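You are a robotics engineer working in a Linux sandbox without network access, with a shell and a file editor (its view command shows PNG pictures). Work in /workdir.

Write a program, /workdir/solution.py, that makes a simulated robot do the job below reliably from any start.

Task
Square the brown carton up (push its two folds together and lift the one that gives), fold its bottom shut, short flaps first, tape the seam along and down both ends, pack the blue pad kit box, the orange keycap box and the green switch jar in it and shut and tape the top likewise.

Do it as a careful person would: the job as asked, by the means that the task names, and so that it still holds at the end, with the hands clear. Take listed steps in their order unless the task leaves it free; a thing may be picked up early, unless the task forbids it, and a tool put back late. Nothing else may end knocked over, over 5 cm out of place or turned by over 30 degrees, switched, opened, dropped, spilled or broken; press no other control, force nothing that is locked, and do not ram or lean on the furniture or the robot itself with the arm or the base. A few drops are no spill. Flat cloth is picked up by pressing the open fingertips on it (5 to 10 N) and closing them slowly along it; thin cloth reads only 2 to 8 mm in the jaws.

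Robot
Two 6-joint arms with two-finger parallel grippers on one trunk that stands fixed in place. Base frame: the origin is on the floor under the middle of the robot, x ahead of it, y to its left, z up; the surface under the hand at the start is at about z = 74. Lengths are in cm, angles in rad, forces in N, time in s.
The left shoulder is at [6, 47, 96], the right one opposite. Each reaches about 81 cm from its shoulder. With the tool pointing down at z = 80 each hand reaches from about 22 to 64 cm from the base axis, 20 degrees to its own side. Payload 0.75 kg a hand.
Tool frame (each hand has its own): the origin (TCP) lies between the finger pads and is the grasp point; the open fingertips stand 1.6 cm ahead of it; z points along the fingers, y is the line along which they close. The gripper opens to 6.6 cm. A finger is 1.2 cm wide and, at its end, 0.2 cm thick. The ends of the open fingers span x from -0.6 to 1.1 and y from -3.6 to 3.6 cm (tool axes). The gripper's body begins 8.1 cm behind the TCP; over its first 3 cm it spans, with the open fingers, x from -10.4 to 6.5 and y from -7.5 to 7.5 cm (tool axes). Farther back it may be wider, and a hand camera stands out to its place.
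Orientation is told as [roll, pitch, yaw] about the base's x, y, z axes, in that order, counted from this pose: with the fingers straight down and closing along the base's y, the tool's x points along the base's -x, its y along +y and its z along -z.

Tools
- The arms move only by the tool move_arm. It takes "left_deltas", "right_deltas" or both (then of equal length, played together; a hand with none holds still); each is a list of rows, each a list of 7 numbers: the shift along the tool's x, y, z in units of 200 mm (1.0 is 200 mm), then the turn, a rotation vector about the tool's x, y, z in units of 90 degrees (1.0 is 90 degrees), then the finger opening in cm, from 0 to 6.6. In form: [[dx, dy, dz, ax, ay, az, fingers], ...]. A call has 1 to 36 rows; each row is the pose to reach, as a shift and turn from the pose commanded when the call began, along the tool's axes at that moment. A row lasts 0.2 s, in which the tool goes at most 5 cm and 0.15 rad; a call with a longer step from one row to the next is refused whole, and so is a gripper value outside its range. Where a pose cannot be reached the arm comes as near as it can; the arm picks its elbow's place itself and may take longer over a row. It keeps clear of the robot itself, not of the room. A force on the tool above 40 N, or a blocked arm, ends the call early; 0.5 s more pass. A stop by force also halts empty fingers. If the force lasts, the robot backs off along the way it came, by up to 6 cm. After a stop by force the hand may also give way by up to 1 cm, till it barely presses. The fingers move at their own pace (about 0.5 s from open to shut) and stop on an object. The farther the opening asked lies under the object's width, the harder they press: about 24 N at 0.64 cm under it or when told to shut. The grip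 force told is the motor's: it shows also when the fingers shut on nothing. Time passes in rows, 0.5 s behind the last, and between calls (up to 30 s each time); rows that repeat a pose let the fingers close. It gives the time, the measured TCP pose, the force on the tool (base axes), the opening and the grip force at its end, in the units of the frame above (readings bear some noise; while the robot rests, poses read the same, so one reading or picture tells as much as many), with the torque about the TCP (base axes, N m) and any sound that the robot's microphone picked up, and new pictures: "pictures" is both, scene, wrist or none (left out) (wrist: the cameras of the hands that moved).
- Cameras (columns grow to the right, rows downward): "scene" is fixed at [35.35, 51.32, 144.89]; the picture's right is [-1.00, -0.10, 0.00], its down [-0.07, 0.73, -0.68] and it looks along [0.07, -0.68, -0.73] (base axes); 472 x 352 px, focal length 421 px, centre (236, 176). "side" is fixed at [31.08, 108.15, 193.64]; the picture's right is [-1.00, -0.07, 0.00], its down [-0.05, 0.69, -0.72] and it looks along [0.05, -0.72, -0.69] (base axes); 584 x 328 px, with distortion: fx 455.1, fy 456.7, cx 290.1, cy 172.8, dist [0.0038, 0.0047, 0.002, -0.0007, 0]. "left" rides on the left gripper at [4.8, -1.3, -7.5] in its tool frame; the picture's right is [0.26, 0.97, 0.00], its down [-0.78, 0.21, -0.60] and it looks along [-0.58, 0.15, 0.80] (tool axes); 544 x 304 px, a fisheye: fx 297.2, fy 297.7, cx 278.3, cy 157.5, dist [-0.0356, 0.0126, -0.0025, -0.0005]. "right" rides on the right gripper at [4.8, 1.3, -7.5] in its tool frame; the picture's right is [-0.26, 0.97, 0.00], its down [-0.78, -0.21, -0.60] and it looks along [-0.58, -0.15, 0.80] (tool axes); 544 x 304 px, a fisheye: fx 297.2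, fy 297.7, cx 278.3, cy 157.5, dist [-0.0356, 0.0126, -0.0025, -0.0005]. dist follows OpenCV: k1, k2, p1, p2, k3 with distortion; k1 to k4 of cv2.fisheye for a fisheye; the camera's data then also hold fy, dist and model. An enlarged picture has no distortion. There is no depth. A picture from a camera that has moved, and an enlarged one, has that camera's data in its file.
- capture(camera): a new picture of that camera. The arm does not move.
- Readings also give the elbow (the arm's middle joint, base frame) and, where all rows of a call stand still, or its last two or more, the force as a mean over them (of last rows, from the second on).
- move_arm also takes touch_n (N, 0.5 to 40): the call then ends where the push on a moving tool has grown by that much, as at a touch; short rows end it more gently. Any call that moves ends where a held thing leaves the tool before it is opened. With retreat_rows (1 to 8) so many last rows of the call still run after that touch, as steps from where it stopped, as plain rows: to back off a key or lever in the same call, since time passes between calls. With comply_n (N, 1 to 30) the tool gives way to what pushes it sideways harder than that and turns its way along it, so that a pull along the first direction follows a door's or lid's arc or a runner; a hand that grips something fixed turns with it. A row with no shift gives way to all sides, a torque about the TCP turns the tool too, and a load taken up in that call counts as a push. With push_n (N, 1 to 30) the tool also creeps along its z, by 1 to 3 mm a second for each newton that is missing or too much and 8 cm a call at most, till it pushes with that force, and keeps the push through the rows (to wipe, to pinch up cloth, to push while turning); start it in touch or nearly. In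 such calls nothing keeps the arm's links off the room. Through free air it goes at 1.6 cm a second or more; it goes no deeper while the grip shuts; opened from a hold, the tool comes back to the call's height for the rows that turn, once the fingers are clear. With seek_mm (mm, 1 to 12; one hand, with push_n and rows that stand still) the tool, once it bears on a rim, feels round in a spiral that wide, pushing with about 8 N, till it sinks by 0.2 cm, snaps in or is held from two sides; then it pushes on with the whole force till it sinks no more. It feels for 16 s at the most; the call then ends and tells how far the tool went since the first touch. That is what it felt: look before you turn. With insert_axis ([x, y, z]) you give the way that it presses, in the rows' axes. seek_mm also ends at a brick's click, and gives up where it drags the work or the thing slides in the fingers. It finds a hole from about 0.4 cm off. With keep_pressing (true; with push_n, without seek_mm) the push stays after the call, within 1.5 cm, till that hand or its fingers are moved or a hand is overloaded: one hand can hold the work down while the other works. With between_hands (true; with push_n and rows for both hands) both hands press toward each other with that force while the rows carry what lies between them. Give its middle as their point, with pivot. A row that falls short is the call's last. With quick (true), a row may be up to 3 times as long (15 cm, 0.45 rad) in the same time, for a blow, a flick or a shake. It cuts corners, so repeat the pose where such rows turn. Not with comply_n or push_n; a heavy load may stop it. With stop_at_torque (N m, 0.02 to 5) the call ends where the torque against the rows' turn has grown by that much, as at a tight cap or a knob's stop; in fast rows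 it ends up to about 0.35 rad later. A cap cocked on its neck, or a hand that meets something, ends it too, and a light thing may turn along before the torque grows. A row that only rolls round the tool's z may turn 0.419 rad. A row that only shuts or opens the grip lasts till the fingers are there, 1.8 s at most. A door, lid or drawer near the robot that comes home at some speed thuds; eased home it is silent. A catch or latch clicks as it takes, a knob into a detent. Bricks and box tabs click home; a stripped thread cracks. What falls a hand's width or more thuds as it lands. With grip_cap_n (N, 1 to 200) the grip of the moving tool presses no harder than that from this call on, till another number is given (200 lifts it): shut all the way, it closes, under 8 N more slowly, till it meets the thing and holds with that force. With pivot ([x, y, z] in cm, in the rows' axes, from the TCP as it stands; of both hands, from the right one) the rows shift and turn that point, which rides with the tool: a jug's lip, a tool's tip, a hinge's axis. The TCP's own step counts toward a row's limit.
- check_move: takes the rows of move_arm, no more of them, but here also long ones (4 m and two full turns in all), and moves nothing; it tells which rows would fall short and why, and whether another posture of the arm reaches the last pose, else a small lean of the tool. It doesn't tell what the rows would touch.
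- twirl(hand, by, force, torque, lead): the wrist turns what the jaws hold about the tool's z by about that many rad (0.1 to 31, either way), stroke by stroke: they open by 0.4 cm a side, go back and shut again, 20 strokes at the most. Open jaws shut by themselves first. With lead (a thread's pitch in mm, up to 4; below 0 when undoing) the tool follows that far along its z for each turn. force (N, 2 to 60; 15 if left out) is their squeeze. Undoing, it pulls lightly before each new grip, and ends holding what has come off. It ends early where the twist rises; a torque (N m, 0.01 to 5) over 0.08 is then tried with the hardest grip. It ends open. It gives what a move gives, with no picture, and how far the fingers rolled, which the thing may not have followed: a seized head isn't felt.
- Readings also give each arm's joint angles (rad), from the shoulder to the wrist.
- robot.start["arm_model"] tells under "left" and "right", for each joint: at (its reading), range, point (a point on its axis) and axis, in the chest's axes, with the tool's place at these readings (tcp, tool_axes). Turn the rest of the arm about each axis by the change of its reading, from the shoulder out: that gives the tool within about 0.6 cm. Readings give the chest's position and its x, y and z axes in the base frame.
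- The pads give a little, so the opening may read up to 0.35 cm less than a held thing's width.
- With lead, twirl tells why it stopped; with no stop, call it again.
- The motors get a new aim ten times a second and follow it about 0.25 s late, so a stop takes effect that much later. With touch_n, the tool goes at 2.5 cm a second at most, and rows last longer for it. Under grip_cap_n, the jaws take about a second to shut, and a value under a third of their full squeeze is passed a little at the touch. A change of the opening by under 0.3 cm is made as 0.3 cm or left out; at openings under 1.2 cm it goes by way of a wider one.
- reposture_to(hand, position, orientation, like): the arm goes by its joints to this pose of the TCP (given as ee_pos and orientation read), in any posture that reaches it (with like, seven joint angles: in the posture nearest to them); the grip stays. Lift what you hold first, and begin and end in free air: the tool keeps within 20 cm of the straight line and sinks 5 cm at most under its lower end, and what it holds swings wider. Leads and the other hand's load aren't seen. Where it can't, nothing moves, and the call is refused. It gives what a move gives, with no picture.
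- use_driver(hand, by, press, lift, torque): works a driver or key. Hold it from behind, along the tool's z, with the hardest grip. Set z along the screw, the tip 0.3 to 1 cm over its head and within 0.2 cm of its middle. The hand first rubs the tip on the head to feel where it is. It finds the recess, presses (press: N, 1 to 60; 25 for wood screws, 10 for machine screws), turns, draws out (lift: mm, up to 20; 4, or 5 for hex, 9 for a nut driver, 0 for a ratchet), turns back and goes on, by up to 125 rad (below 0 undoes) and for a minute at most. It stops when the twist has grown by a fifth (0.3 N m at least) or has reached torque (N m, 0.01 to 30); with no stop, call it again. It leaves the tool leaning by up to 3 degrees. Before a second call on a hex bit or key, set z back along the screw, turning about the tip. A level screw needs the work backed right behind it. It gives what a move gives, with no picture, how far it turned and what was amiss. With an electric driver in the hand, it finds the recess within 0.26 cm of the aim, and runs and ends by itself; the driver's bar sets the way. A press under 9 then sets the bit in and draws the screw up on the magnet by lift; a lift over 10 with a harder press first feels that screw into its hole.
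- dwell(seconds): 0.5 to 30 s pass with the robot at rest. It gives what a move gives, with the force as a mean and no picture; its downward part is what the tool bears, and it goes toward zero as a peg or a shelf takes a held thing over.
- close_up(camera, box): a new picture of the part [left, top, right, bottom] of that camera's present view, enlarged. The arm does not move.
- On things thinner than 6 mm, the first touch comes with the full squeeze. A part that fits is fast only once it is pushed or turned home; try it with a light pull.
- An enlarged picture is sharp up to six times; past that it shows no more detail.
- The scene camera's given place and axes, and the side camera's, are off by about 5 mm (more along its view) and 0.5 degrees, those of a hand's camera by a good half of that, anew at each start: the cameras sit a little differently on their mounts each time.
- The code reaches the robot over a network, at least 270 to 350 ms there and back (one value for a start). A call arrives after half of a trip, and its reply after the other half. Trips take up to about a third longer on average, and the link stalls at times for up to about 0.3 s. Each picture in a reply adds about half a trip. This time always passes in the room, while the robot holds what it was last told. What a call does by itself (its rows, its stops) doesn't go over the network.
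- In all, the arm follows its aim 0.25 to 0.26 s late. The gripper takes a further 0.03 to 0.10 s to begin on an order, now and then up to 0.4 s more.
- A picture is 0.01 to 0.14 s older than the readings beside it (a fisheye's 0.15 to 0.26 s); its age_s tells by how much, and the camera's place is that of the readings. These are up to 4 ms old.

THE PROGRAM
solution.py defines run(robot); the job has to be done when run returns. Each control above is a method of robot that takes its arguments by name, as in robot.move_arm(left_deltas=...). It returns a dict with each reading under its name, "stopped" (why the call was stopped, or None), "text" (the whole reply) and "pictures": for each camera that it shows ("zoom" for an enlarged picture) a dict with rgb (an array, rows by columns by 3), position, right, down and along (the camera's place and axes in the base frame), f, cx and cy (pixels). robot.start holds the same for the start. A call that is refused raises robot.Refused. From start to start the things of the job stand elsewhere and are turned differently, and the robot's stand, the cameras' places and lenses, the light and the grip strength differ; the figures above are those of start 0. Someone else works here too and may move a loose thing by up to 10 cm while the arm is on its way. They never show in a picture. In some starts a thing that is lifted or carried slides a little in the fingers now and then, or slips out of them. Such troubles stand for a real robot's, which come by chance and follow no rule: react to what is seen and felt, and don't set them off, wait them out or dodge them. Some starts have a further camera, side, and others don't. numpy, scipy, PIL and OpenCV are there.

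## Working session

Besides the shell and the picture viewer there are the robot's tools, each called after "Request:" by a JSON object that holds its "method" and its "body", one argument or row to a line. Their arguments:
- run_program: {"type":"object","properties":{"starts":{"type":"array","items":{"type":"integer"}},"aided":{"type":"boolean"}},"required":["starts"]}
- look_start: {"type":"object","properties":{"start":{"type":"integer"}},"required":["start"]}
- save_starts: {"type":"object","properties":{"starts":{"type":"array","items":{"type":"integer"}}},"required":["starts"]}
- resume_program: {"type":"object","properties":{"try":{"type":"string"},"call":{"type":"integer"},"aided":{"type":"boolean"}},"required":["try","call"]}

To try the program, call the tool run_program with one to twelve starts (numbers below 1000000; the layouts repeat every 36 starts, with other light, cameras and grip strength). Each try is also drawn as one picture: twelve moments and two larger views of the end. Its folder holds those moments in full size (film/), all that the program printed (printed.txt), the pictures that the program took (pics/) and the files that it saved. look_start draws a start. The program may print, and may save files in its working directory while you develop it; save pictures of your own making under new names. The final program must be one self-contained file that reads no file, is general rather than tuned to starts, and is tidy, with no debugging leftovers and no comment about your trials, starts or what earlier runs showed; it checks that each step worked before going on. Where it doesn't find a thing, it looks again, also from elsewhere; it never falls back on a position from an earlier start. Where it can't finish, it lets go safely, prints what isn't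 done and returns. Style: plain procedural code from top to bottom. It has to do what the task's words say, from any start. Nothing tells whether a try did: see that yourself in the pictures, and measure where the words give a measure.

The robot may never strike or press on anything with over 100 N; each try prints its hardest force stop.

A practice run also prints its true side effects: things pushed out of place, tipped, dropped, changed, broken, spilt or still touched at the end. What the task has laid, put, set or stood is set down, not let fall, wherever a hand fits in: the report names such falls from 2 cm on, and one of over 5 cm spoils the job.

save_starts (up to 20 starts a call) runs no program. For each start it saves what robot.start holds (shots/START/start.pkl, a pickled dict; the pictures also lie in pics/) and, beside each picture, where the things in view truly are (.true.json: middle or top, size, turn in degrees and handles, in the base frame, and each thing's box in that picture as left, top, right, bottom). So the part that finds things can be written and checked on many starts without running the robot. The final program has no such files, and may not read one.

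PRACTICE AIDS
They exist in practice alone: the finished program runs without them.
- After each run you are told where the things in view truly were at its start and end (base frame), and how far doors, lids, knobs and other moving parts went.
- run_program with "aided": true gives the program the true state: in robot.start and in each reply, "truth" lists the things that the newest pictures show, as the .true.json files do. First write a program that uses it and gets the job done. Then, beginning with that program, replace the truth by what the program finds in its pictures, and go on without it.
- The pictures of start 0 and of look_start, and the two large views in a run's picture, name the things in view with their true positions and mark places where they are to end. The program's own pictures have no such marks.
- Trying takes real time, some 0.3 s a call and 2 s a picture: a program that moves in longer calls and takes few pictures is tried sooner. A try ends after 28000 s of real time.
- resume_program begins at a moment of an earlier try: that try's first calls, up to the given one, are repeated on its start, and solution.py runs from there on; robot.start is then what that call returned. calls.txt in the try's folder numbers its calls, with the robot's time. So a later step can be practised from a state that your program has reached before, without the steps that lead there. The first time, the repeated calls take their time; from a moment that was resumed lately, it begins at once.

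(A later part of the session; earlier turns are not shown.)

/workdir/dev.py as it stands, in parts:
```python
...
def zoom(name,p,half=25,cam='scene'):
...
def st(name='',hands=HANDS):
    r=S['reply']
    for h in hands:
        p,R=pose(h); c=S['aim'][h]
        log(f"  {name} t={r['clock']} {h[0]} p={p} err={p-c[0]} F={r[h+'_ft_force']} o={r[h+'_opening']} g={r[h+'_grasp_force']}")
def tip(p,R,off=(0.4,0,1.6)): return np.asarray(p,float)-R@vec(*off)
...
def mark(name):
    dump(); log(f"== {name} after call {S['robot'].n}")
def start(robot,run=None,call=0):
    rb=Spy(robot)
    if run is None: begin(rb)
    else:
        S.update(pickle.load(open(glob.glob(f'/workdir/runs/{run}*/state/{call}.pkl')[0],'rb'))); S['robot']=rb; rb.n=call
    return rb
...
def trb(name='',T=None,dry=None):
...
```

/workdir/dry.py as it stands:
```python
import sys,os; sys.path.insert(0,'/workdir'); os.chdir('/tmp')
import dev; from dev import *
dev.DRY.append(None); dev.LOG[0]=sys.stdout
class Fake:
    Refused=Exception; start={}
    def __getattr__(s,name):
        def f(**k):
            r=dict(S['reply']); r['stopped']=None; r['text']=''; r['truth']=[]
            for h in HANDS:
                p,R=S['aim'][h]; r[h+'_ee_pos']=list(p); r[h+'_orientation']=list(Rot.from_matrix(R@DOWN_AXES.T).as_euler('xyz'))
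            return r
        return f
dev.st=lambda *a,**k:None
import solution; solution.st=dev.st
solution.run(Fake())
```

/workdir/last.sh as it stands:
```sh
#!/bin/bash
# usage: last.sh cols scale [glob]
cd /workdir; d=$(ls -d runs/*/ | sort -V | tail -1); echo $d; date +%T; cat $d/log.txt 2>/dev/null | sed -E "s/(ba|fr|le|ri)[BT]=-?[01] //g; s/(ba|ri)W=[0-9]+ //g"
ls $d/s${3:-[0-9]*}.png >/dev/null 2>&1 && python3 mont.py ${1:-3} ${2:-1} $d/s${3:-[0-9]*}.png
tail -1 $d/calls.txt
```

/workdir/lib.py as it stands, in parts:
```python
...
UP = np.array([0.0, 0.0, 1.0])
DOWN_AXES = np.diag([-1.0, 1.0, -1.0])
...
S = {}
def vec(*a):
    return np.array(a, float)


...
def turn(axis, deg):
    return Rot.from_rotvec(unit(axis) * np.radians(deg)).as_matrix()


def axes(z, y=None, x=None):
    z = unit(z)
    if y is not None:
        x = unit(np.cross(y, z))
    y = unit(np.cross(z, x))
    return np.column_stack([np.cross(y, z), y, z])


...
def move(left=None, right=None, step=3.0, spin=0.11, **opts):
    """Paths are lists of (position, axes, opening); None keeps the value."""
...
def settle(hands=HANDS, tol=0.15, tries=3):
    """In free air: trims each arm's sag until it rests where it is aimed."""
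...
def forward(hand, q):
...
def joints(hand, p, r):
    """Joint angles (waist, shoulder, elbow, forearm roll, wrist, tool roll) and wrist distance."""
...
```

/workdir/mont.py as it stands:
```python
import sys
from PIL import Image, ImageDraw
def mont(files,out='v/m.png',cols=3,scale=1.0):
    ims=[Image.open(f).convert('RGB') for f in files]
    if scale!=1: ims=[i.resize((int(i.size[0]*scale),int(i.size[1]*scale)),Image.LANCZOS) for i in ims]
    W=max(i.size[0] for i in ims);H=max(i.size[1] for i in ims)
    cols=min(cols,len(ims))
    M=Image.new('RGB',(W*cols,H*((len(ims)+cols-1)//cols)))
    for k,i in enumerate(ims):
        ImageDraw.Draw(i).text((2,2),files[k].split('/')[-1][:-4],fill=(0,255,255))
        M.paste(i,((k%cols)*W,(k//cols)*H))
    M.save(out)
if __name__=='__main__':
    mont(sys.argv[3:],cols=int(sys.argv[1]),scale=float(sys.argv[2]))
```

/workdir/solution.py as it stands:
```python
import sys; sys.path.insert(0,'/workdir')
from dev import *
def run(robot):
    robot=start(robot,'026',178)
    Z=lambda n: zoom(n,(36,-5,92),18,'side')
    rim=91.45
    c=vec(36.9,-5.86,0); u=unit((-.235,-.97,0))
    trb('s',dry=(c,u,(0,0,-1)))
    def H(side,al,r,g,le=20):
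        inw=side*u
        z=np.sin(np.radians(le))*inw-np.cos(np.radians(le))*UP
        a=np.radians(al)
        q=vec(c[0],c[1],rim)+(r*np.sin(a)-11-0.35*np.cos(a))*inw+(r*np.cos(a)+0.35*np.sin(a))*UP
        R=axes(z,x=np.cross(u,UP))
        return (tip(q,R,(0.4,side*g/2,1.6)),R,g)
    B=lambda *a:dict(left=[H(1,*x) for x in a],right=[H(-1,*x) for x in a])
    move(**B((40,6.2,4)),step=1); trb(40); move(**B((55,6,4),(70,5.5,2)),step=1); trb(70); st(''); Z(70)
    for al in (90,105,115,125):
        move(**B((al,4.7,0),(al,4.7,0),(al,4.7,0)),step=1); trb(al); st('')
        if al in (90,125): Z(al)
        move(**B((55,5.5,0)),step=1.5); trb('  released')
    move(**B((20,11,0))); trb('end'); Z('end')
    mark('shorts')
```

```bash
cd /workdir && ./last.sh 3 1 && ls runs/027_start6 runs/027_start6/film
```

```text
runs/027_start6/
19:16:34
s: c=[36.74 -5.92 86.7 ] u=[-0.25 -0.97  0.  ] w=[-0. -0. -1.] leB=19 leW=91 riB=21 
40: c=[37.24 -6.02 86.6 ] u=[-0.25 -0.97  0.  ] w=[-0. -0. -1.] baT=4 leB=33 leW=91 riB=36 
70: c=[37.22 -5.99 86.6 ] u=[-0.26 -0.97  0.  ] w=[-0. -0. -1.] frT=2 leB=67 leW=91 riB=64 
   t=243.0 l p=[39.07 -0.45 95.98] err=[0.47 0.1  0.47] F=[9.4, -10.9, 6.0] o=1.98 g=0.1
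   t=243.0 r p=[ 36.06 -11.02  96.03] err=[0.08 0.34 0.52] F=[0.1, 1.9, 7.1] o=1.98 g=0.0
90: c=[37.04 -5.82 86.6 ] u=[-0.25 -0.97  0.  ] w=[-0. -0. -1.] frT=2 leB=87 leW=90 riB=80 
   t=246.8 l p=[38.61  0.25 93.61] err=[-0.29 -0.45  0.31] F=[8.3, -12.1, 3.7] o=0.0 g=22.3
   t=246.8 r p=[ 35.55 -11.94  93.96] err=[-0.13  0.67  0.66] F=[4.0, 6.5, 5.3] o=0.0 g=22.9
  released: c=[37.34 -5.72 86.6 ] u=[-0.25 -0.97  0.  ] w=[-0. -0. -1.] leB=62 leW=90 riB=54 
105: c=[37.42 -5.79 86.6 ] u=[-0.26 -0.97  0.  ] w=[-0. -0. -1.] leB=96 leW=90 riB=96 
   t=253.1 l p=[39.21  0.64 92.77] err=[ 0.29 -0.13  0.69] F=[1.0, -0.7, 6.5] o=0.0 g=22.5
   t=253.1 r p=[ 35.78 -12.23  92.49] err=[0.12 0.45 0.41] F=[2.6, 1.8, 6.2] o=0.0 g=22.3
  released: c=[37.32 -5.69 86.6 ] u=[-0.26 -0.97  0.  ] w=[-0. -0. -1.] frT=2 leB=61 leW=90 riB=55 
115: c=[37.42 -5.69 86.6 ] u=[-0.26 -0.97  0.  ] w=[-0. -0. -1.] leB=106 leW=90 riB=108 
   t=258.8 l p=[39.38  1.08 91.89] err=[0.41 0.1  0.61] F=[0.9, -0.5, 6.3] o=0.0 g=22.7
   t=258.8 r p=[ 35.67 -12.63  91.53] err=[0.06 0.26 0.25] F=[1.3, 0.9, 6.7] o=0.0 g=22.3
  released: c=[37.32 -5.79 86.6 ] u=[-0.26 -0.97  0.  ] w=[-0. -0. -1.] frT=2 leB=62 leW=90 riB=58 
125: c=[37.32 -5.79 86.6 ] u=[-0.26 -0.97  0.  ] w=[-0. -0. -1.] leB=113 leW=90 riB=116 
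   t=264.7 l p=[39.36  1.37 91.38] err=[0.31 0.04 0.84] F=[0.1, 0.1, 7.2] o=0.0 g=22.9
   t=264.7 r p=[ 35.53 -12.91  90.85] err=[0.01 0.33 0.31] F=[0.7, 1.7, 5.9] o=0.0 g=23.2
  released: c=[37.34 -5.72 86.6 ] u=[-0.25 -0.97  0.  ] w=[-0. -0. -1.] leB=65 leW=89 riB=66 
end: c=[37.34 -5.72 86.6 ] u=[-0.25 -0.97  0.  ] w=[-0. -0. -1.] leB=65 leW=89 riB=66 
== shorts after call 218
218 271.5 s close_up
runs/027_start6:
calls.txt
film
film.png
log.txt
pics
printed.txt
s01_70.png
s02_90.png
s03_125.png
s04_end.png
solution.py
state

runs/027_start6/film:
00_175s.png
01_195s.png
02_206s.png
03_229s.png
04_239s.png
05_244s.png
06_248s.png
07_254s.png
08_259s.png
09_265s.png
10_269s.png
11_272s.png
```

View /workdir/v/m.png

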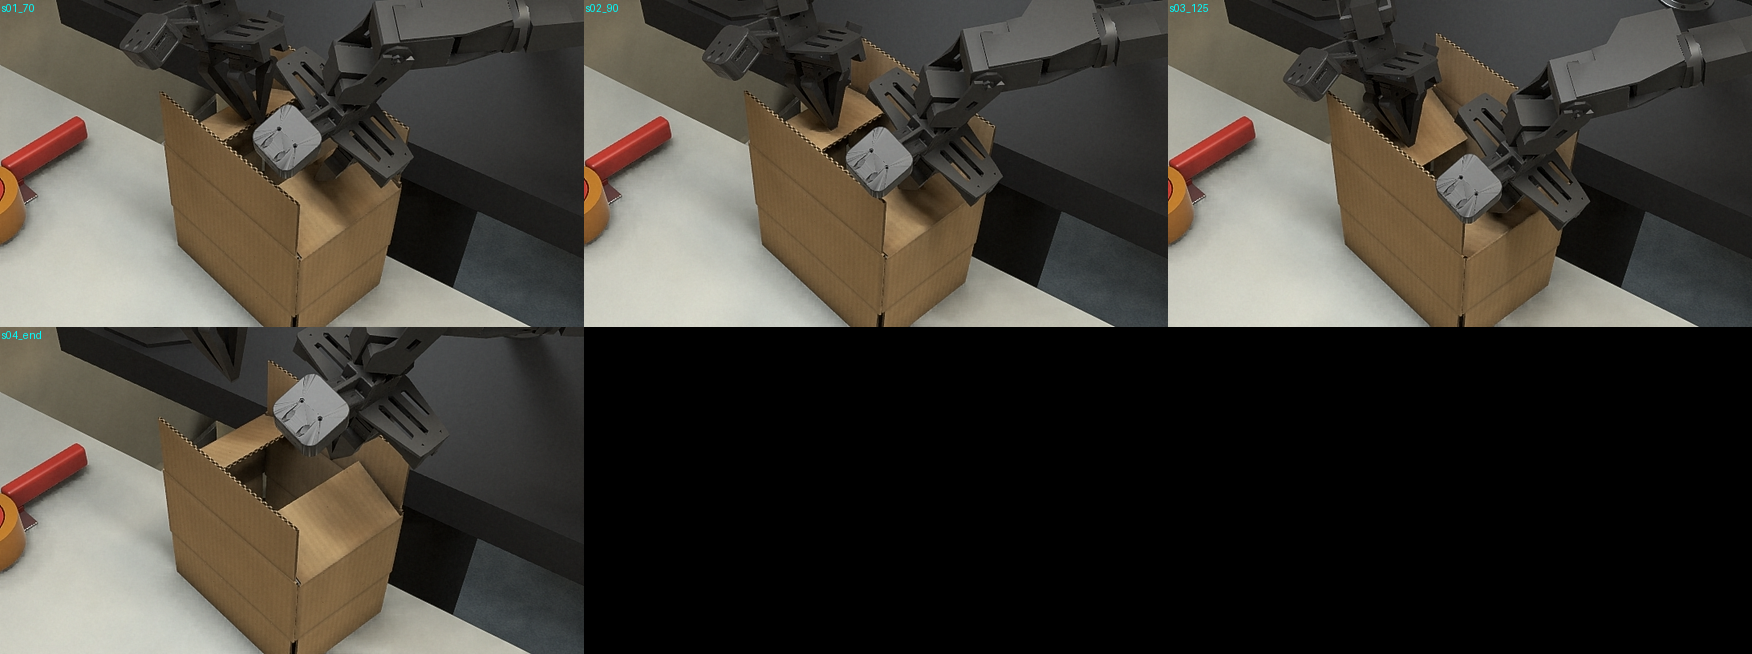

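```bash
cd /workdir && cat runs/023_start6/solution.py; cat runs/020_start6/solution.py; cat runs/012*/solution.py; cat runs/016*/solution.py
```

```text
import sys; sys.path.insert(0,'/workdir')
from dev import *
def run(robot):
    robot=start(robot,'020',94)
    Z=lambda n: zoom(n,(36,-2,92),22,'side')
    c,u,n,w=trb('start',dry=((36.1,-1.5,86.6),(-1,0,0),(0,0,-1)))
    f=-u; l=np.cross(UP,f); rim=91.65
    P=lambda a,b,h: vec(c[0],c[1],rim+h)+a*f+b*l
    R=axes(lean(f,0,0),y=l)
    move(right=[(P(0,-7.7,11),R,5),(P(0,-7.7,5),R)]); move(right=[(None,None,0)]*3); trb('pinch')
    g=vec(36,-7,0)
    path=[]
    for t in (.25,.5,.75,1):
        M=turn(UP,90*t); path.append((P(0,0,5)+t*vec(g[0]-c[0],g[1]-c[1],0)-7.7*M@l,M@R))
    move(right=path,step=2); trb('yawed')
    p,R=S['aim']['right']
    move(right=[(None,None,3)]*2+[(p+5.5*UP,R)])
    c,u,n,w=trb('free',dry=((36,-7,86.6),(0,-1,0),(0,0,-1)))
    mark('along y')
    def H(side,d,h,le=38,g=0):
        inw=side*u
        R=axes(np.sin(np.radians(le))*inw-np.cos(np.radians(le))*UP,x=-inw)
        return (tip(vec(c[0],c[1],rim+h)+(d-11.35)*inw,R),R,g)
    B=lambda *a:dict(left=[H(1,*x) for x in a],right=[H(-1,*x) for x in a])
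    move(**B((-4,11),(-2.5,5.5))); settle(); Z('a')
    for d,h in ((1.5,5.5),(3.5,4),(4,2),(4,0),(3.8,-1.5),(3.5,-2.5)):
        move(**B((d,h)),step=1); trb(f'at {d} {h}'); st('')
        if h in (4,0,-2.5): Z('f')
        move(**B((d-1.5,h+3),(-1,6.5))); trb('  released')
        move(**B((0,5.5),(min(d,3),max(h,4))),step=1.5)
    move(**B((2,9))); trb('end'); Z('end')
    mark('shorts')
import sys; sys.path.insert(0,'/workdir')
from dev import *
def run(robot):
    robot=start(robot,'016',69)
    Z=lambda n: zoom(n,(36,-2,90),22,'side')
    c,u,n,w=trb('start',dry=((38.4,4.4,81.9),(.03,-1,0),(1,.03,0)))
    move(left=(vec(35,32,100),axes(tilt(-60,60),x=(-1,0,0)),0))
    R=axes(w,x=u)
    edge=c+7.68*n-12.75*w
    move(right=[(vec(34,-14,100),DOWN_AXES,5),(edge-2*w+5*UP,R,5),(edge-2*w+1.5*UP,R),(edge+2*w,R)]); settle(['right']); st('front',['right'])
    move(right=(edge+8.6*w,R),step=1.5); st('in',['right']); c0=trb('in')[0]
    move(right=[(None,None,0)]*3); st('grip',['right']); trb('grip')
    p0=edge+8.6*w
    def carry(cn,M): return (cn+M@(p0-c0),M@R)
    goal=vec(36,-2,74+12.75)
    via=vec(34,-10,0)
    path=[carry(c0+2*UP,np.eye(3))]+[carry(vec(*(c0+(via-c0)*t)[:2],c0[2]+h),turn(-u,a)) for t,h,a in ((.4,6,15),(.8,8,35),(1,8.5,55),(1,8.3,75),(1,7.5,90))]
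    path+=[carry(vec(*(via+(goal-via)*t)[:2],c0[2]+7.5),turn(UP,-92*t)@turn(-u,90)) for t in (.33,.66,1)]
    move(right=path,step=2); trb('up'); st('up',['right'])
    move(right=carry(goal-0.3*UP,turn(UP,-92)@turn(-u,90)),step=0.7); trb('down'); st('down',['right'])
    move(right=[(None,None,3)]*3)
    p,R=S['aim']['right']; move(right=(p+12*UP,R)); c,u,n,w=trb('free',dry=((36,-2,86.7),(-1,0,0),(0,0,-1))); Z('free')
    mark('standing')
    H=74+17.45
    for end,lean in ((1,10),(-1,33)):      # +u points to the robot
        inw=-end*u
        R=axes(vec(np.sin(np.radians(lean)),0.2,-np.cos(np.radians(lean))),x=(0,-1,0))
        P=lambda d,h:(tip(vec(c[0],c[1]+1,H+h)+(d-11)*inw,R),R,0)
        move(right=[P(-3,10),P(-3,5)]); move(right=[P(3.5,5),P(3.5,0)],step=1.5); trb('90'); Z('s90')
        move(right=[P(3.5,-3)]*6,step=1); st('over',['right']); trb('over'); Z('over')
        move(right=[P(3.5,11)]); c,u,n,w=trb('released')
    Z('shorts')
    mark('shorts')
import sys; sys.path.insert(0,'/workdir')
from dev import *
ROLLER=vec(14.1,-5,0)
def gun_axes(s,lean):
    R=np.column_stack([-UP,-s,np.cross(UP,s)])
    return turn(R[:,2],lean)@R
def run(robot):
    robot=start(robot,'011',9)
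    Rg=axes(tilt(0,56),y=(0,1,0)); pg=vec(-5.0,-1.75,0.7)
    def hand(roller,R): return roller+R@(pg-ROLLER), R@Rg
    s=vec(-1,0,0); RN=gun_axes(s,0)
    RL=axes(tilt(-60,55),x=(0,0,-1))
    move(left=(tip((36,0.5,80),RL),RL,0));move(left=(tip((36,0.5,74.2),RL),RL,0))
    def stroke(name,y,x0,x1,lean,z):
        R=gun_axes(s,lean)
        move(right=hand(vec(x0,y,80),R))
        move(right=[hand(vec(x0,y,z),R)]*4,step=1); st(name,['right'])
        move(right=hand(vec(x1,y,z),R),step=1); st(name,['right'])
        tr(name,zoom(name,((x0+x1)/2,y,78),10))
        move(right=hand(vec(x1,y,80),R))
    stroke('hard',-25,50,42,0,74.0)
    stroke('leanback',-25,50,42,-25,74.8)
    stroke('leanfwd',-25,50,42,35,74.8)
    stroke('reverse',-25,42,50,0,74.8)
    stroke('wall',-5.7,46,38,0,74.6)
    zoom('end',(42,-12,78),18)
import sys; sys.path.insert(0,'/workdir')
from dev import *
def run(robot):
    robot=start(robot,'015',28)
    Z=lambda n: tr(n,zoom(n,(38,-4,80),22,'side'))
    c=vec(38.3,-5.9,74); az=-88; u=turn(UP,az)@vec(1,0,0)
    A=c-11*u; B=c+11*u
    n=np.cross(UP,u)
    RL=axes(tilt(az,47),x=-n); RR=axes(tilt(az+180,60),x=-n)
    sg=np.sign(RR[2,1]); g=1.3
    hi=(0.4,sg*(g/2+0.2),1.6)
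    def F(th,ov=0,dn=0): return (tip(B+(15*np.cos(np.radians(th))-ov)*u+(0.35+15*np.sin(np.radians(th))-dn)*UP,RR,hi),RR)
    move(left=(tip(A+0.2*u-0.2*UP,RL),RL)); Z('lean')
    move(right=F(84,0.2),step=0.7); Z('84'); st('84')
    mark('84')
    move(right=F(88,0.2,0.5),step=0.7); st('88')
    move(left=[(tip(A-6*u+3*UP,RL),RL),(tip(A-20*u+16*UP,RL),RL)]); Z('left gone')
    mark('left gone')
    for top in (130,150,165):
        move(right=[F(t,0,0.3) for t in range(90,top+1,5)],step=1); Z(top); st(top,['right'])
        move(right=[F(t,0,0.0) for t in range(top,89,-5)],step=1); tr('back',shot('b','side')); st('back',['right'])
        p,R=F(90)
        move(right=(p+3*u+3*UP,R)); Z('free')
        robot.dwell(seconds=5); tr('later',robot.capture(camera='side'))
        T=truth(robot.capture(camera='side')); t=T['brown carton']; th=T['brown carton left wall']['now']
        c=vec(*t['centre']); c[2]=74; u=turn(UP,t['yaw'])@vec(1,0,0); A=c-11*u; B=c+11*u
        move(right=[F(th,-2,-2),F(th,0,0)]+[F(t,0.2,0.3) for t in np.linspace(th,90,4)],step=1); Z('again')
```

```bash
cd /workdir && cat > solution.py <<'EOF'
import sys; sys.path.insert(0,'/workdir')
from dev import *
def run(robot):
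    robot=start(robot,'027',218)
    Z=lambda n: zoom(n,(36,-4,92),18,'side')
    rim=91.45
    c,u,n,w=trb('s',dry=((37.3,-5.7,86.6),(-.25,-.97,0),(0,0,-1)))
    def H(side,al,r,g,le=20):
        inw=side*u
        z=np.sin(np.radians(le))*inw-np.cos(np.radians(le))*UP
        a=np.radians(al)
        q=vec(c[0],c[1],rim)+(r*np.sin(a)-11-0.35*np.cos(a))*inw+(r*np.cos(a)+0.35*np.sin(a))*UP
        R=axes(z,x=np.cross(u,UP))
        return (tip(q,R,(0.4,side*g/2,1.6)),R,g)
    B=lambda *a:dict(left=[H(1,*x) for x in a],right=[H(-1,*x) for x in a])
    move(**B((55,5.5,0),(90,4.5,0),(120,4.3,0,12),(150,4.3,0,10)),step=1); trb(150); st(''); Z(150)
    move(**B((55,5.5,0)),step=1.5); trb('  released')
    move(**B((20,11,0))); trb('end')
    mark('shorts')
    # yaw
    out=np.cross(u,UP); out=-out if out[0]>0 else out
    R=axes(-UP,x=u)
    P=vec(c[0],c[1],rim)
    move(left=(vec(33,22,106),DOWN_AXES,4))
    move(right=[(P+7.7*out+11*UP,R,4),(P+7.7*out+5.5*UP,R)]); move(right=[(None,None,0)]*3); trb('pinch')
    ang=(-90-np.degrees(np.arctan2(out[1],out[0])))%360
    g=vec(36,-3,rim)
    move(right=[(P+t*(g-P)+turn(UP,ang*t)@out*7.7+5.5*UP,turn(UP,ang*t)@R) for t in np.linspace(.125,1,8)],step=2); trb('yawed')
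    p,R=S['aim']['right']
    move(right=[(None,None,3)]*2+[(p+5.5*UP,R)])
    c,u,n,w=trb('free',dry=((36,-3,86.6),(1,0,0),(0,0,-1)))
    mark('along x')
    f=u if u[0]>0 else -u; l=np.cross(UP,f)
    def H(side,al,r,g,le=20,off=0):
        inw=-side*l
        z=np.sin(np.radians(le))*inw-np.cos(np.radians(le))*UP
        a=np.radians(al)
        q=vec(c[0],c[1],91.8)+(r*np.sin(a)-7.5-0.35*np.cos(a))*inw+(r*np.cos(a)+0.35*np.sin(a))*UP+off*f
        R=axes(z,x=-f)
        return (tip(q,R,(0.4,side*g/2,1.6)),R,g)
    B=lambda *a:dict(left=[H(1,*x) for x in a],right=[H(-1,*x) for x in a])
    move(**B((-12,11,4,30),(-12,6.5,4,30))); settle(); Z('a')
    for a in ((10,6.5,4,30),(25,6.3,4,35),(40,6,3,40),(60,5.5,2,42),(75,5,0,42),(92,4.7,0,42)):
        move(**B(a),step=1); trb(a); st('')
        if a[0] in (25,60,92): Z(a[0])
    mark('longs')
EOF
python3 dry.py | grep -E "LIMIT|Error|Trace"
```

```text
(no output)
```

Request:
{"method": "resume_program", "body": {
  "try": "027_start6",
  "call": 218,
  "aided": true
}}

```text
start 6: the program ran to its end; ended at 322 s after 47 calls; force stops 0; side effects: none; picture: runs/028_start6/film.png
truly, at the start (base frame, cm): brown carton middle [47.3, -4.0, 74.2], turned -90.0 degrees; blue pad kit box middle [37.4, 24.0, 75.9], turned 142.0 degrees; brown carton inside top [42.8, -4.0, 81.8], turned -90.0 degrees; orange keycap box middle [49.8, 21.0, 75.3], turned -90.0 degrees; green switch jar middle [60.3, 19.0, 76.2], turned -90.0 degrees; brown carton front bottom flap middle [38.4, -4.0, 74.2], turned to 0.0 degrees (shut 90.0, open 0.0); brown carton left bottom flap middle [38.8, -0.5, 74.8], turned to 0.0 degrees (shut 90.0, open 0.0); brown carton back bottom flap middle [38.4, -19.0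, 75.1], turned to 0.0 degrees (shut 90.0, open 0.0); brown carton left wall middle [47.3, -0.5, 74.8], turned to 2.0 degrees (shut 90.0, open 0.0); brown carton right bottom flap middle [38.8, -22.5, 74.4], turned to -0.0 degrees (shut 90.0, open 0.0); brown carton back wall middle [47.3, -19.0, 75.1], turned to 178.0 degrees (shut 90.0, open 0.0); brown carton right wall middle [47.3, -22.5, 74.4], turned to 2.0 degrees (shut 90.0, open 0.0); brown carton left top flap middle [55.8, -0.5, 74.8], turned to 0.0 degrees (shut 90.0, open 0.0); brown carton front top flap middle [56.2, -4.0, 74.2], turned to 0.0 degrees (shut 90.0, open 0.0); brown carton back top flap middle [56.2, -19.0, 75.1], turned to 0.0 degrees (shut 90.0, open 0.0); green plug middle [48.4, 48.5, 74.5], turned -90.0 degrees
truly, at the end (base frame, cm): brown carton middle [35.8, -10.4, 86.6], turned 0.0 degrees; blue pad kit box middle [37.8, 27.7, 75.9], turned 165.0 degrees; brown carton inside top [35.8, -2.7, 91.1], turned 0.0 degrees; orange keycap box middle [50.8, 28.2, 75.3], turned -91.0 degrees; green switch jar middle [60.3, 19.0, 76.2], turned -90.0 degrees; brown carton front bottom flap middle [35.8, -10.4, 95.5], turned to -0.4 degrees (shut 90.0, open 0.0); brown carton left bottom flap middle [28.7, -2.8, 92.4], turned to 73.9 degrees (shut 90.0, open 0.0); brown carton back bottom flap middle [36.6, 5.0, 95.5], turned to -0.1 degrees (shut 90.0, open 0.0); brown carton right bottom flap middle [43.6, -2.6, 92.2], turned to 77.3 degrees (shut 90.0, open 0.0); brown carton left wall middle [25.0, -2.6, 86.6], turned to 87.4 degrees (shut 90.0, open 0.0); brown carton right wall middle [47.4, -2.8, 86.6], turned to 87.4 degrees (shut 90.0, open 0.0); brown carton back wall middle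 [36.6, 5.0, 86.6], turned to 92.6 degrees (shut 90.0, open 0.0); brown carton front top flap middle [35.8, -10.3, 77.8], turned to 0.3 degrees (shut 90.0, open 0.0); brown carton left top flap middle [25.1, -2.6, 78.2], turned to 1.2 degrees (shut 90.0, open 0.0); brown carton right top flap middle [47.4, -2.8, 78.2], turned to -0.0 degrees (shut 90.0, open 0.0); brown carton back top flap middle [36.6, 5.0, 77.8], turned to 0.2 degrees (shut 90.0, open 0.0)
truly, parts that move: brown carton front bottom flap turns from 90 (shut) to 0 (open) degrees: 0 at the start, -0.4 to 0 on the way, -0.4 at the end; brown carton left bottom flap turns from 90 (shut) to 0 (open) degrees: 0 at the start, 0 to 129.5 on the way, 73.9 at the end; brown carton back bottom flap turns from 90 (shut) to 0 (open) degrees: 0 at the start, -0.1 to 0 on the way, -0.1 at the end; brown carton left wall turns from 90 (shut) to 0 (open) degrees: 2 at the start, 2 to 91.3 on the way, 87.4 at the end; brown carton right bottom flap turns from 90 (shut) to 0 (open) degrees: -0 at the start, -0 to 136.6 on the way, 77.3 at the end; brown carton back wall turns from 90 (shut) to 0 (open) degrees: 178 at the start, 88.7 to 178 on the way, 92.6 at the end; brown carton right wall turns from 90 (shut) to 0 (open) degrees: 2 at the start, 2 to 91.3 on the way, 87.4 at the end; brown carton left top flap turns from 90 (shut) to 0 (open) degrees: 0 at the start, 0 to 1.2 on the way, 1.2 at the end
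```

```bash
cd /workdir && ./last.sh 3 1
```

```text
runs/028_start6/
19:20:00
s: c=[37.34 -5.72 86.6 ] u=[-0.25 -0.97  0.  ] w=[-0. -0. -1.] leB=65 leW=89 riB=66 
150: c=[37.04 -5.62 86.6 ] u=[-0.25 -0.97  0.  ] w=[-0. -0. -1.] frT=3 leB=129 leW=89 riB=136 
   t=277.1 l p=[39.39  1.89 90.33] err=[-0.54 -0.84  0.85] F=[3.4, -8.3, 3.1] o=0.0 g=22.7
   t=277.1 r p=[ 35.26 -13.56  89.69] err=[-0.26  0.8   0.21] F=[1.0, 3.1, 2.8] o=0.0 g=22.2
  released: c=[37.24 -5.42 86.6 ] u=[-0.25 -0.97  0.  ] w=[-0. -0. -1.] leB=74 leW=89 riB=77 
end: c=[37.24 -5.42 86.6 ] u=[-0.25 -0.97  0.  ] w=[-0. -0. -1.] leB=74 leW=89 riB=77 
== shorts after call 231
pinch: c=[37.14 -5.42 86.67] u=[-0.25 -0.97  0.  ] w=[ 0.01 -0.   -1.  ] leB=74 leW=89 riB=77 
yawed: c=[35.88 -2.72 86.7 ] u=[ 1.   -0.01  0.  ] w=[-0. -0. -1.] leB=74 leW=87 riB=77 
free: c=[35.88 -2.72 86.6 ] u=[ 1.   -0.01  0.  ] w=[-0. -0. -1.] leB=74 leW=87 riB=77 
== along x after call 242
  LIMIT right [5] [ 36.05 -11.04 103.12] [ 0.92  0.25  1.36 -0.11  1.35 -3.05] 50.6
  TEXT 243 right hand out of reach, approached as far as the arm can: row 9 (row 9: joint 6 at its end (1 is at the shoulder); short by 0.2 cm and 0.087 rad)
  LIMIT right [5] [ 35.79 -10.73 102.65] [ 0.93  0.23  1.4  -0.11  1.29  3.13] 49.9
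  TEXT 245 right hand out of reach, approached as far as the arm can: row 1 (row 1: joint 6 at its end (1 is at the shoulder); short by 0.8 cm and 0.105 rad)
(10, 6.5, 4, 30): c=[35.88 -2.72 86.6 ] u=[ 1.   -0.01  0.  ] w=[-0. -0. -1.] leB=74 leW=87 riB=77 
   t=307.8 l p=[ 34.45  16.52 106.36] err=[0. 0. 0.] F=[-1.7, 2.8, -3.1] o=3.99 g=0.1
   t=307.8 r p=[ 35.6  -10.7  102.76] err=[0. 0. 0.] F=[4.7, 5.8, 1.3] o=4.03 g=0.0
  LIMIT right [5] [ 35.63 -10.53 102.63] [ 0.94  0.23  1.41 -0.12  1.28  3.14] 49.8
  TEXT 248 right hand out of reach, approached as far as the arm can: row 1 (row 1: joint 6 at its end (1 is at the shoulder); short by 0.9 cm and 0.105 rad)
(25, 6.3, 4, 35): c=[35.88 -2.72 86.6 ] u=[ 1.   -0.01  0.  ] w=[-0. -0. -1.] leB=74 leW=87 riB=77 
   t=310.0 l p=[ 34.64  15.52 106.9 ] err=[0. 0. 0.] F=[3.0, -0.9, -1.7] o=3.99 g=0.1
   t=310.0 r p=[ 35.48 -10.49 102.62] err=[0. 0. 0.] F=[5.3, 5.9, 0.4] o=4.03 g=0.0
  LIMIT right [5] [ 35.52 -10.3  102.44] [ 0.95  0.22  1.42 -0.13  1.26  3.14] 49.6
  TEXT 252 right hand out of reach, approached as far as the arm can: row 1 (row 1: joint 6 at its end (1 is at the shoulder); short by 0.9 cm and 0.105 rad)
(40, 6, 3, 40): c=[35.88 -2.72 86.6 ] u=[ 1.   -0.01  0.  ] w=[-0. -0. -1.] leB=74 leW=87 riB=77 
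   t=313.0 l p=[ 34.64  14.68 107.54] err=[0. 0. 0.] F=[4.8, -4.4, 0.9] o=3.0 g=0.0
   t=313.0 r p=[ 35.23 -10.32 102.65] err=[0. 0. 0.] F=[4.7, 5.5, 0.3] o=3.04 g=0.1
  LIMIT right [5] [ 35.28 -10.11 102.37] [ 0.96  0.22  1.43 -0.14  1.26  3.14] 49.5
  TEXT 255 right hand out of reach, approached as far as the arm can: row 1 (row 1: joint 6 at its end (1 is at the shoulder); short by 1.0 cm and 0.105 rad)
(60, 5.5, 2, 42): c=[35.88 -2.72 86.6 ] u=[ 1.   -0.01  0.  ] w=[-0. -0. -1.] leB=74 leW=87 riB=77 
   t=315.5 l p=[ 34.64  14.13 107.64] err=[0. 0. 0.] F=[7.2, -5.7, 3.5] o=2.01 g=0.0
   t=315.5 r p=[ 35.19 -10.12 102.44] err=[0. 0. 0.] F=[5.2, 7.4, 2.0] o=2.05 g=0.1
  LIMIT right [5] [ 35.24  -9.95 102.07] [ 0.96  0.22  1.44 -0.14  1.24  3.14] 49.3
  TEXT 259 right hand out of reach, approached as far as the arm can: row 1 (row 1: joint 6 at its end (1 is at the shoulder); short by 1.1 cm and 0.105 rad)
(75, 5, 0, 42): c=[35.88 -2.72 86.6 ] u=[ 1.   -0.01  0.  ] w=[-0. -0. -1.] leB=74 leW=87 riB=77 
   t=318.5 l p=[ 34.63  13.58 107.68] err=[0. 0. 0.] F=[4.8, -4.2, 1.7] o=0.0 g=22.6
   t=318.5 r p=[ 35.   -10.   102.45] err=[0. 0. 0.] F=[5.2, 6.9, 1.9] o=0.0 g=20.7
  LIMIT right [5] [ 35.06  -9.84 102.01] [ 0.97  0.22  1.44 -0.15  1.24  3.14] 49.2
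  TEXT 262 right hand out of reach, approached as far as the arm can: row 1 (row 1: joint 6 at its end (1 is at the shoulder); short by 1.1 cm and 0.105 rad)
(92, 4.7, 0, 42): c=[35.88 -2.72 86.6 ] u=[ 1.   -0.01  0.  ] w=[-0. -0. -1.] leB=74 leW=87 riB=77 
   t=320.4 l p=[ 34.7   13.11 107.7 ] err=[0. 0. 0.] F=[7.7, -6.1, 3.4] o=0.0 g=23.2
   t=320.4 r p=[ 34.9   -9.82 102.15] err=[0. 0. 0.] F=[5.7, 9.0, 2.2] o=0.0 g=21.0
== longs after call 265
265 321.7 s close_up
```

View /workdir/v/m.png

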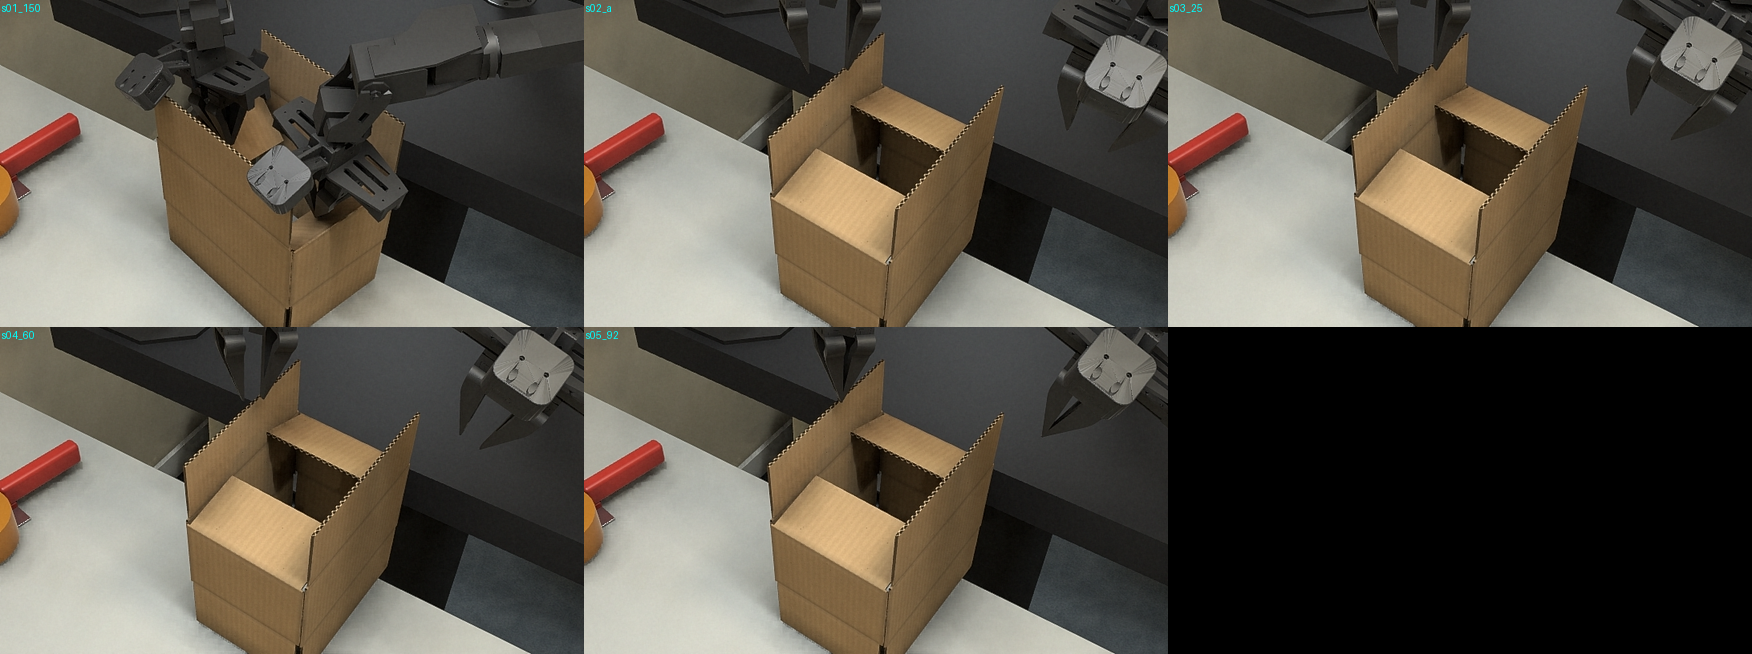

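```bash
cd /workdir
cat >> lib.py <<'EOF'


def swing(hand, p, r, g=None):
    """A path through free air on which the joints turn evenly."""
    a, b = joints(hand, *S['aim'][hand])[0], joints(hand, p, r)[0]
    return [(*forward(hand, a + t * (b - a)), g) for t in np.linspace(0, 1, 7)[1:]]
EOF
cat > solution.py <<'EOF'
import sys; sys.path.insert(0,'/workdir')
from dev import *
def run(robot):
    robot=start(robot,'028',242)
    Z=lambda n: zoom(n,(36,-4,92),18,'side')
    c,u,n,w=trb('free',dry=((36,-3,86.6),(1,0,0),(0,0,-1)))
    f=u if u[0]>0 else -u; l=np.cross(UP,f)
    def H(side,al,r,g,le=20,off=0):
        inw=-side*l
        z=np.sin(np.radians(le))*inw-np.cos(np.radians(le))*UP
        a=np.radians(al)
        q=vec(c[0],c[1],91.8)+(r*np.sin(a)-7.5-0.35*np.cos(a))*inw+(r*np.cos(a)+0.35*np.sin(a))*UP+off*f
        R=axes(z,x=-f)
        return (tip(q,R,(0.4,side*g/2,1.6)),R,g)
    B=lambda *a:dict(left=[H(1,*x) for x in a],right=[H(-1,*x) for x in a])
    move(left=swing('left',*H(1,-8,11,4,30)),right=swing('right',*H(-1,-8,11,4,30)))
    move(**B((-12,6.5,4,30))); settle(); Z('a')
    for a in ((10,6.5,4,30),(25,6.3,4,35),(40,6,3,40),(60,5.5,2,42),(75,5,0,42),(92,4.7,0,42)):
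        move(**B(a),step=1); trb(a); st('')
        if a[0] in (25,60,92): Z(a[0])
    mark('longs')
    move(**B((40,6,0,42),(20,10,0,42))); trb('released'); Z('rel')
    mark('released')
EOF
python3 dry.py | grep -E "LIMIT|Error|Trace"
```

```text
(no output)
```

Request:
{"method": "resume_program", "body": {
  "try": "028_start6",
  "call": 242,
  "aided": true
}}

```text
start 6: the program ran to its end; ended at 337 s after 34 calls; force stops 3, the hardest at 51 N; side effects: carton front bottom is still touched; carton back bottom is still touched; picture: runs/029_start6/film.png
truly, at the start (base frame, cm): brown carton middle [47.3, -4.0, 74.2], turned -90.0 degrees; blue pad kit box middle [37.4, 24.0, 75.9], turned 142.0 degrees; brown carton inside top [42.8, -4.0, 81.8], turned -90.0 degrees; orange keycap box middle [49.8, 21.0, 75.3], turned -90.0 degrees; green switch jar middle [60.3, 19.0, 76.2], turned -90.0 degrees; brown carton front bottom flap middle [38.4, -4.0, 74.2], turned to 0.0 degrees (shut 90.0, open 0.0); brown carton left bottom flap middle [38.8, -0.5, 74.8], turned to 0.0 degrees (shut 90.0, open 0.0); brown carton back bottom flap middle [38.4, -19.0, 75.1], turned to 0.0 degrees (shut 90.0, open 0.0); brown carton left wall middle [47.3, -0.5, 74.8], turned to 2.0 degrees (shut 90.0, open 0.0); brown carton right bottom flap middle [38.8, -22.5, 74.4], turned to -0.0 degrees (shut 90.0, open 0.0); brown carton back wall middle [47.3, -19.0, 75.1], turned to 178.0 degrees (shut 90.0, open 0.0); brown carton right wall middle [47.3, -22.5, 74.4], turned to 2.0 degrees (shut 90.0, open 0.0); brown carton left top flap middle [55.8, -0.5, 74.8], turned to 0.0 degrees (shut 90.0, open 0.0); brown carton front top flap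 middle [56.2, -4.0, 74.2], turned to 0.0 degrees (shut 90.0, open 0.0); brown carton back top flap middle [56.2, -19.0, 75.1], turned to 0.0 degrees (shut 90.0, open 0.0); green plug middle [48.4, 48.5, 74.5], turned -90.0 degrees
truly, at the end (base frame, cm): brown carton middle [35.6, -1.3, 89.5], turned 1.0 degrees; blue pad kit box middle [37.8, 27.7, 75.9], turned 165.0 degrees; brown carton inside top [35.7, 4.4, 96.3], turned 1.0 degrees; orange keycap box middle [50.8, 28.2, 75.3], turned -91.0 degrees; green switch jar middle [60.3, 19.0, 76.2], turned -90.0 degrees; brown carton front bottom flap middle [35.9, -4.9, 97.6], turned to -9.0 degrees (shut 90.0, open 0.0); brown carton back bottom flap middle [36.5, 10.1, 103.1], turned to 0.3 degrees (shut 90.0, open 0.0); brown carton left bottom flap middle [28.6, 3.7, 97.7], turned to 73.7 degrees (shut 90.0, open 0.0); brown carton right bottom flap middle [43.5, 4.3, 97.1], turned to 77.4 degrees (shut 90.0, open 0.0); brown carton back wall middle [36.2, 13.2, 94.7], turned to 92.6 degrees (shut 90.0, open 0.0); brown carton left wall middle [24.7, 5.8, 92.5], turned to 87.4 degrees (shut 90.0, open 0.0); brown carton right wall middle [47.1, 6.2, 91.8], turned to 87.4 degrees (shut 90.0, open 0.0); brown carton back top flap middle [35.8, 16.2, 86.4], turned to 0.3 degrees (shut 90.0, open 0.0); brown carton front top flap middle [35.3, 1.7, 81.1], turned to -1.0 degrees (shut 90.0, open 0.0); brown carton right top flap middle [46.7, 9.1, 83.8], turned to -0.0 degrees (shut 90.0, open 0.0)
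truly, parts that move: brown carton front bottom flap turns from 90 (shut) to 0 (open) degrees: 0 at the start, -9 to 11.7 on the way, -9 at the end; brown carton left bottom flap turns from 90 (shut) to 0 (open) degrees: 0 at the start, 0 to 129.5 on the way, 73.7 at the end; brown carton back bottom flap turns from 90 (shut) to 0 (open) degrees: 0 at the start, -0.1 to 11.6 on the way, 0.3 at the end; brown carton left wall turns from 90 (shut) to 0 (open) degrees: 2 at the start, 2 to 89.9 on the way, 87.4 at the end; brown carton right bottom flap turns from 90 (shut) to 0 (open) degrees: -0 at the start, -0 to 136.6 on the way, 77.4 at the end; brown carton back wall turns from 90 (shut) to 0 (open) degrees: 178 at the start, 90.1 to 178 on the way, 92.6 at the end; brown carton right wall turns from 90 (shut) to 0 (open) degrees: 2 at the start, 2 to 89.9 on the way, 87.4 at the end; brown carton left top flap turns from 90 (shut) to 0 (open) degrees: 0 at the start, 0 to 1.2 on the way, 1.2 at the end
```

```bash
cd /workdir && ./last.sh 3 1
```

```text
runs/029_start6/
19:22:31
free: c=[35.88 -2.72 86.6 ] u=[ 1.   -0.01  0.  ] w=[-0. -0. -1.] leB=74 leW=87 riB=77 
(10, 6.5, 4, 30): c=[36.51 -2.73 86.6 ] u=[ 1.   -0.04  0.  ] w=[-0. -0. -1.] baB=8 frB=7 leB=74 leW=89 riB=77 
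   t=318.3 l p=[ 36.81   3.54 100.51] err=[ 0.48  0.48 -0.14] F=[-7.2, 11.5, -1.4] o=4.07 g=1.6
   t=318.3 r p=[ 36.46  -8.9  100.62] err=[ 0.24 -0.39 -0.03] F=[-5.7, -10.6, -2.0] o=4.1 g=1.9
(25, 6.3, 4, 35): c=[37.58 -2.73 86.6 ] u=[ 1.   -0.05  0.  ] w=[-0. -0. -1.] baB=11 frB=10 leB=75 leW=90 riB=77 
   t=320.4 l p=[ 37.92   3.31 100.56] err=[1.6  1.6  0.44] F=[-0.2, 12.3, 14.4] o=4.14 g=4.4
   t=320.4 r p=[ 37.54  -8.7  100.64] err=[ 1.31 -1.54  0.52] F=[0.8, -13.6, 14.4] o=4.18 g=3.9
(40, 6, 3, 40): c=[38.96 -2.63 86.6 ] u=[ 1.   -0.06  0.  ] w=[-0. -0. -1.] baB=12 frB=12 leB=75 leW=90 riB=77 
   t=323.2 l p=[ 39.35   3.97 100.37] err=[3.04 2.9  1.56] F=[-2.7, 24.3, 23.8] o=3.19 g=4.9
   t=323.2 r p=[ 38.82  -9.11 100.29] err=[ 2.58 -2.6   1.48] F=[-2.0, -24.7, 22.3] o=3.12 g=4.6
  STOPPED 262 stopped in row 3 (left hand): the force on the tool passed its limit at 48 N (the readings are from after the 
(60, 5.5, 2, 42): c=[39.94 -2.64 86.6 ] u=[ 1.   -0.07  0.  ] w=[-0. -0. -1.] baB=8 frB=9 leB=74 leW=90 riB=77 
   t=325.5 l p=[40.22  4.73 99.83] err=[0. 0. 0.] F=[-1.7, 6.0, -0.6] o=2.01 g=0.4
   t=325.5 r p=[39.43 -9.83 99.7 ] err=[0. 0. 0.] F=[-3.1, -3.5, -1.0] o=2.01 g=1.0
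  STOPPED 266 stopped in row 6 (right hand): the force on the tool passed its limit at 51 N (the readings are from after the
(75, 5, 0, 42): c=[40.83 -2.32 86.6 ] u=[ 1.   -0.03  0.  ] w=[-0. -0. -1.] baB=10 baT=4 frB=6 frT=-4 leB=74 leW=90 riB=77 
   t=329.1 l p=[40.78  5.32 99.89] err=[0. 0. 0.] F=[-2.2, 5.3, 1.6] o=1.1 g=28.9
   t=329.1 r p=[ 40.19 -10.06  98.97] err=[0. 0. 0.] F=[-3.5, -5.8, 3.8] o=1.56 g=28.6
  STOPPED 269 stopped in row 6 (right hand): the force on the tool passed its limit at 47 N (the readings are from after the
(92, 4.7, 0, 42): c=[41.46 -1.93 86.6 ] u=[ 1.   -0.06  0.  ] w=[-0. -0. -1.] baB=8 baT=2 frB=4 frT=-6 leB=74 leW=90 riB=77 
   t=331.9 l p=[ 41.63   5.93 100.01] err=[0. 0. 0.] F=[-2.2, 5.0, 2.8] o=1.03 g=28.6
   t=331.9 r p=[40.53 -9.8  98.98] err=[0. 0. 0.] F=[-3.8, -6.5, 3.6] o=1.52 g=28.6
== longs after call 272
  TEXT 273 stopped in row 5 (left hand): the held thing left the tool; the commanded pose is now the measured one
  STOPPED 273 stopped in row 5 (left hand): the held thing left the tool; the commanded pose is now the measured one
released: c=[35.53  5.92 92.11] u=[ 1.    0.02 -0.03] w=[-0.04  0.34 -0.94] frB=-9 leB=74 leW=87 riB=77 
== released after call 276
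276 337.2 s close_up
```

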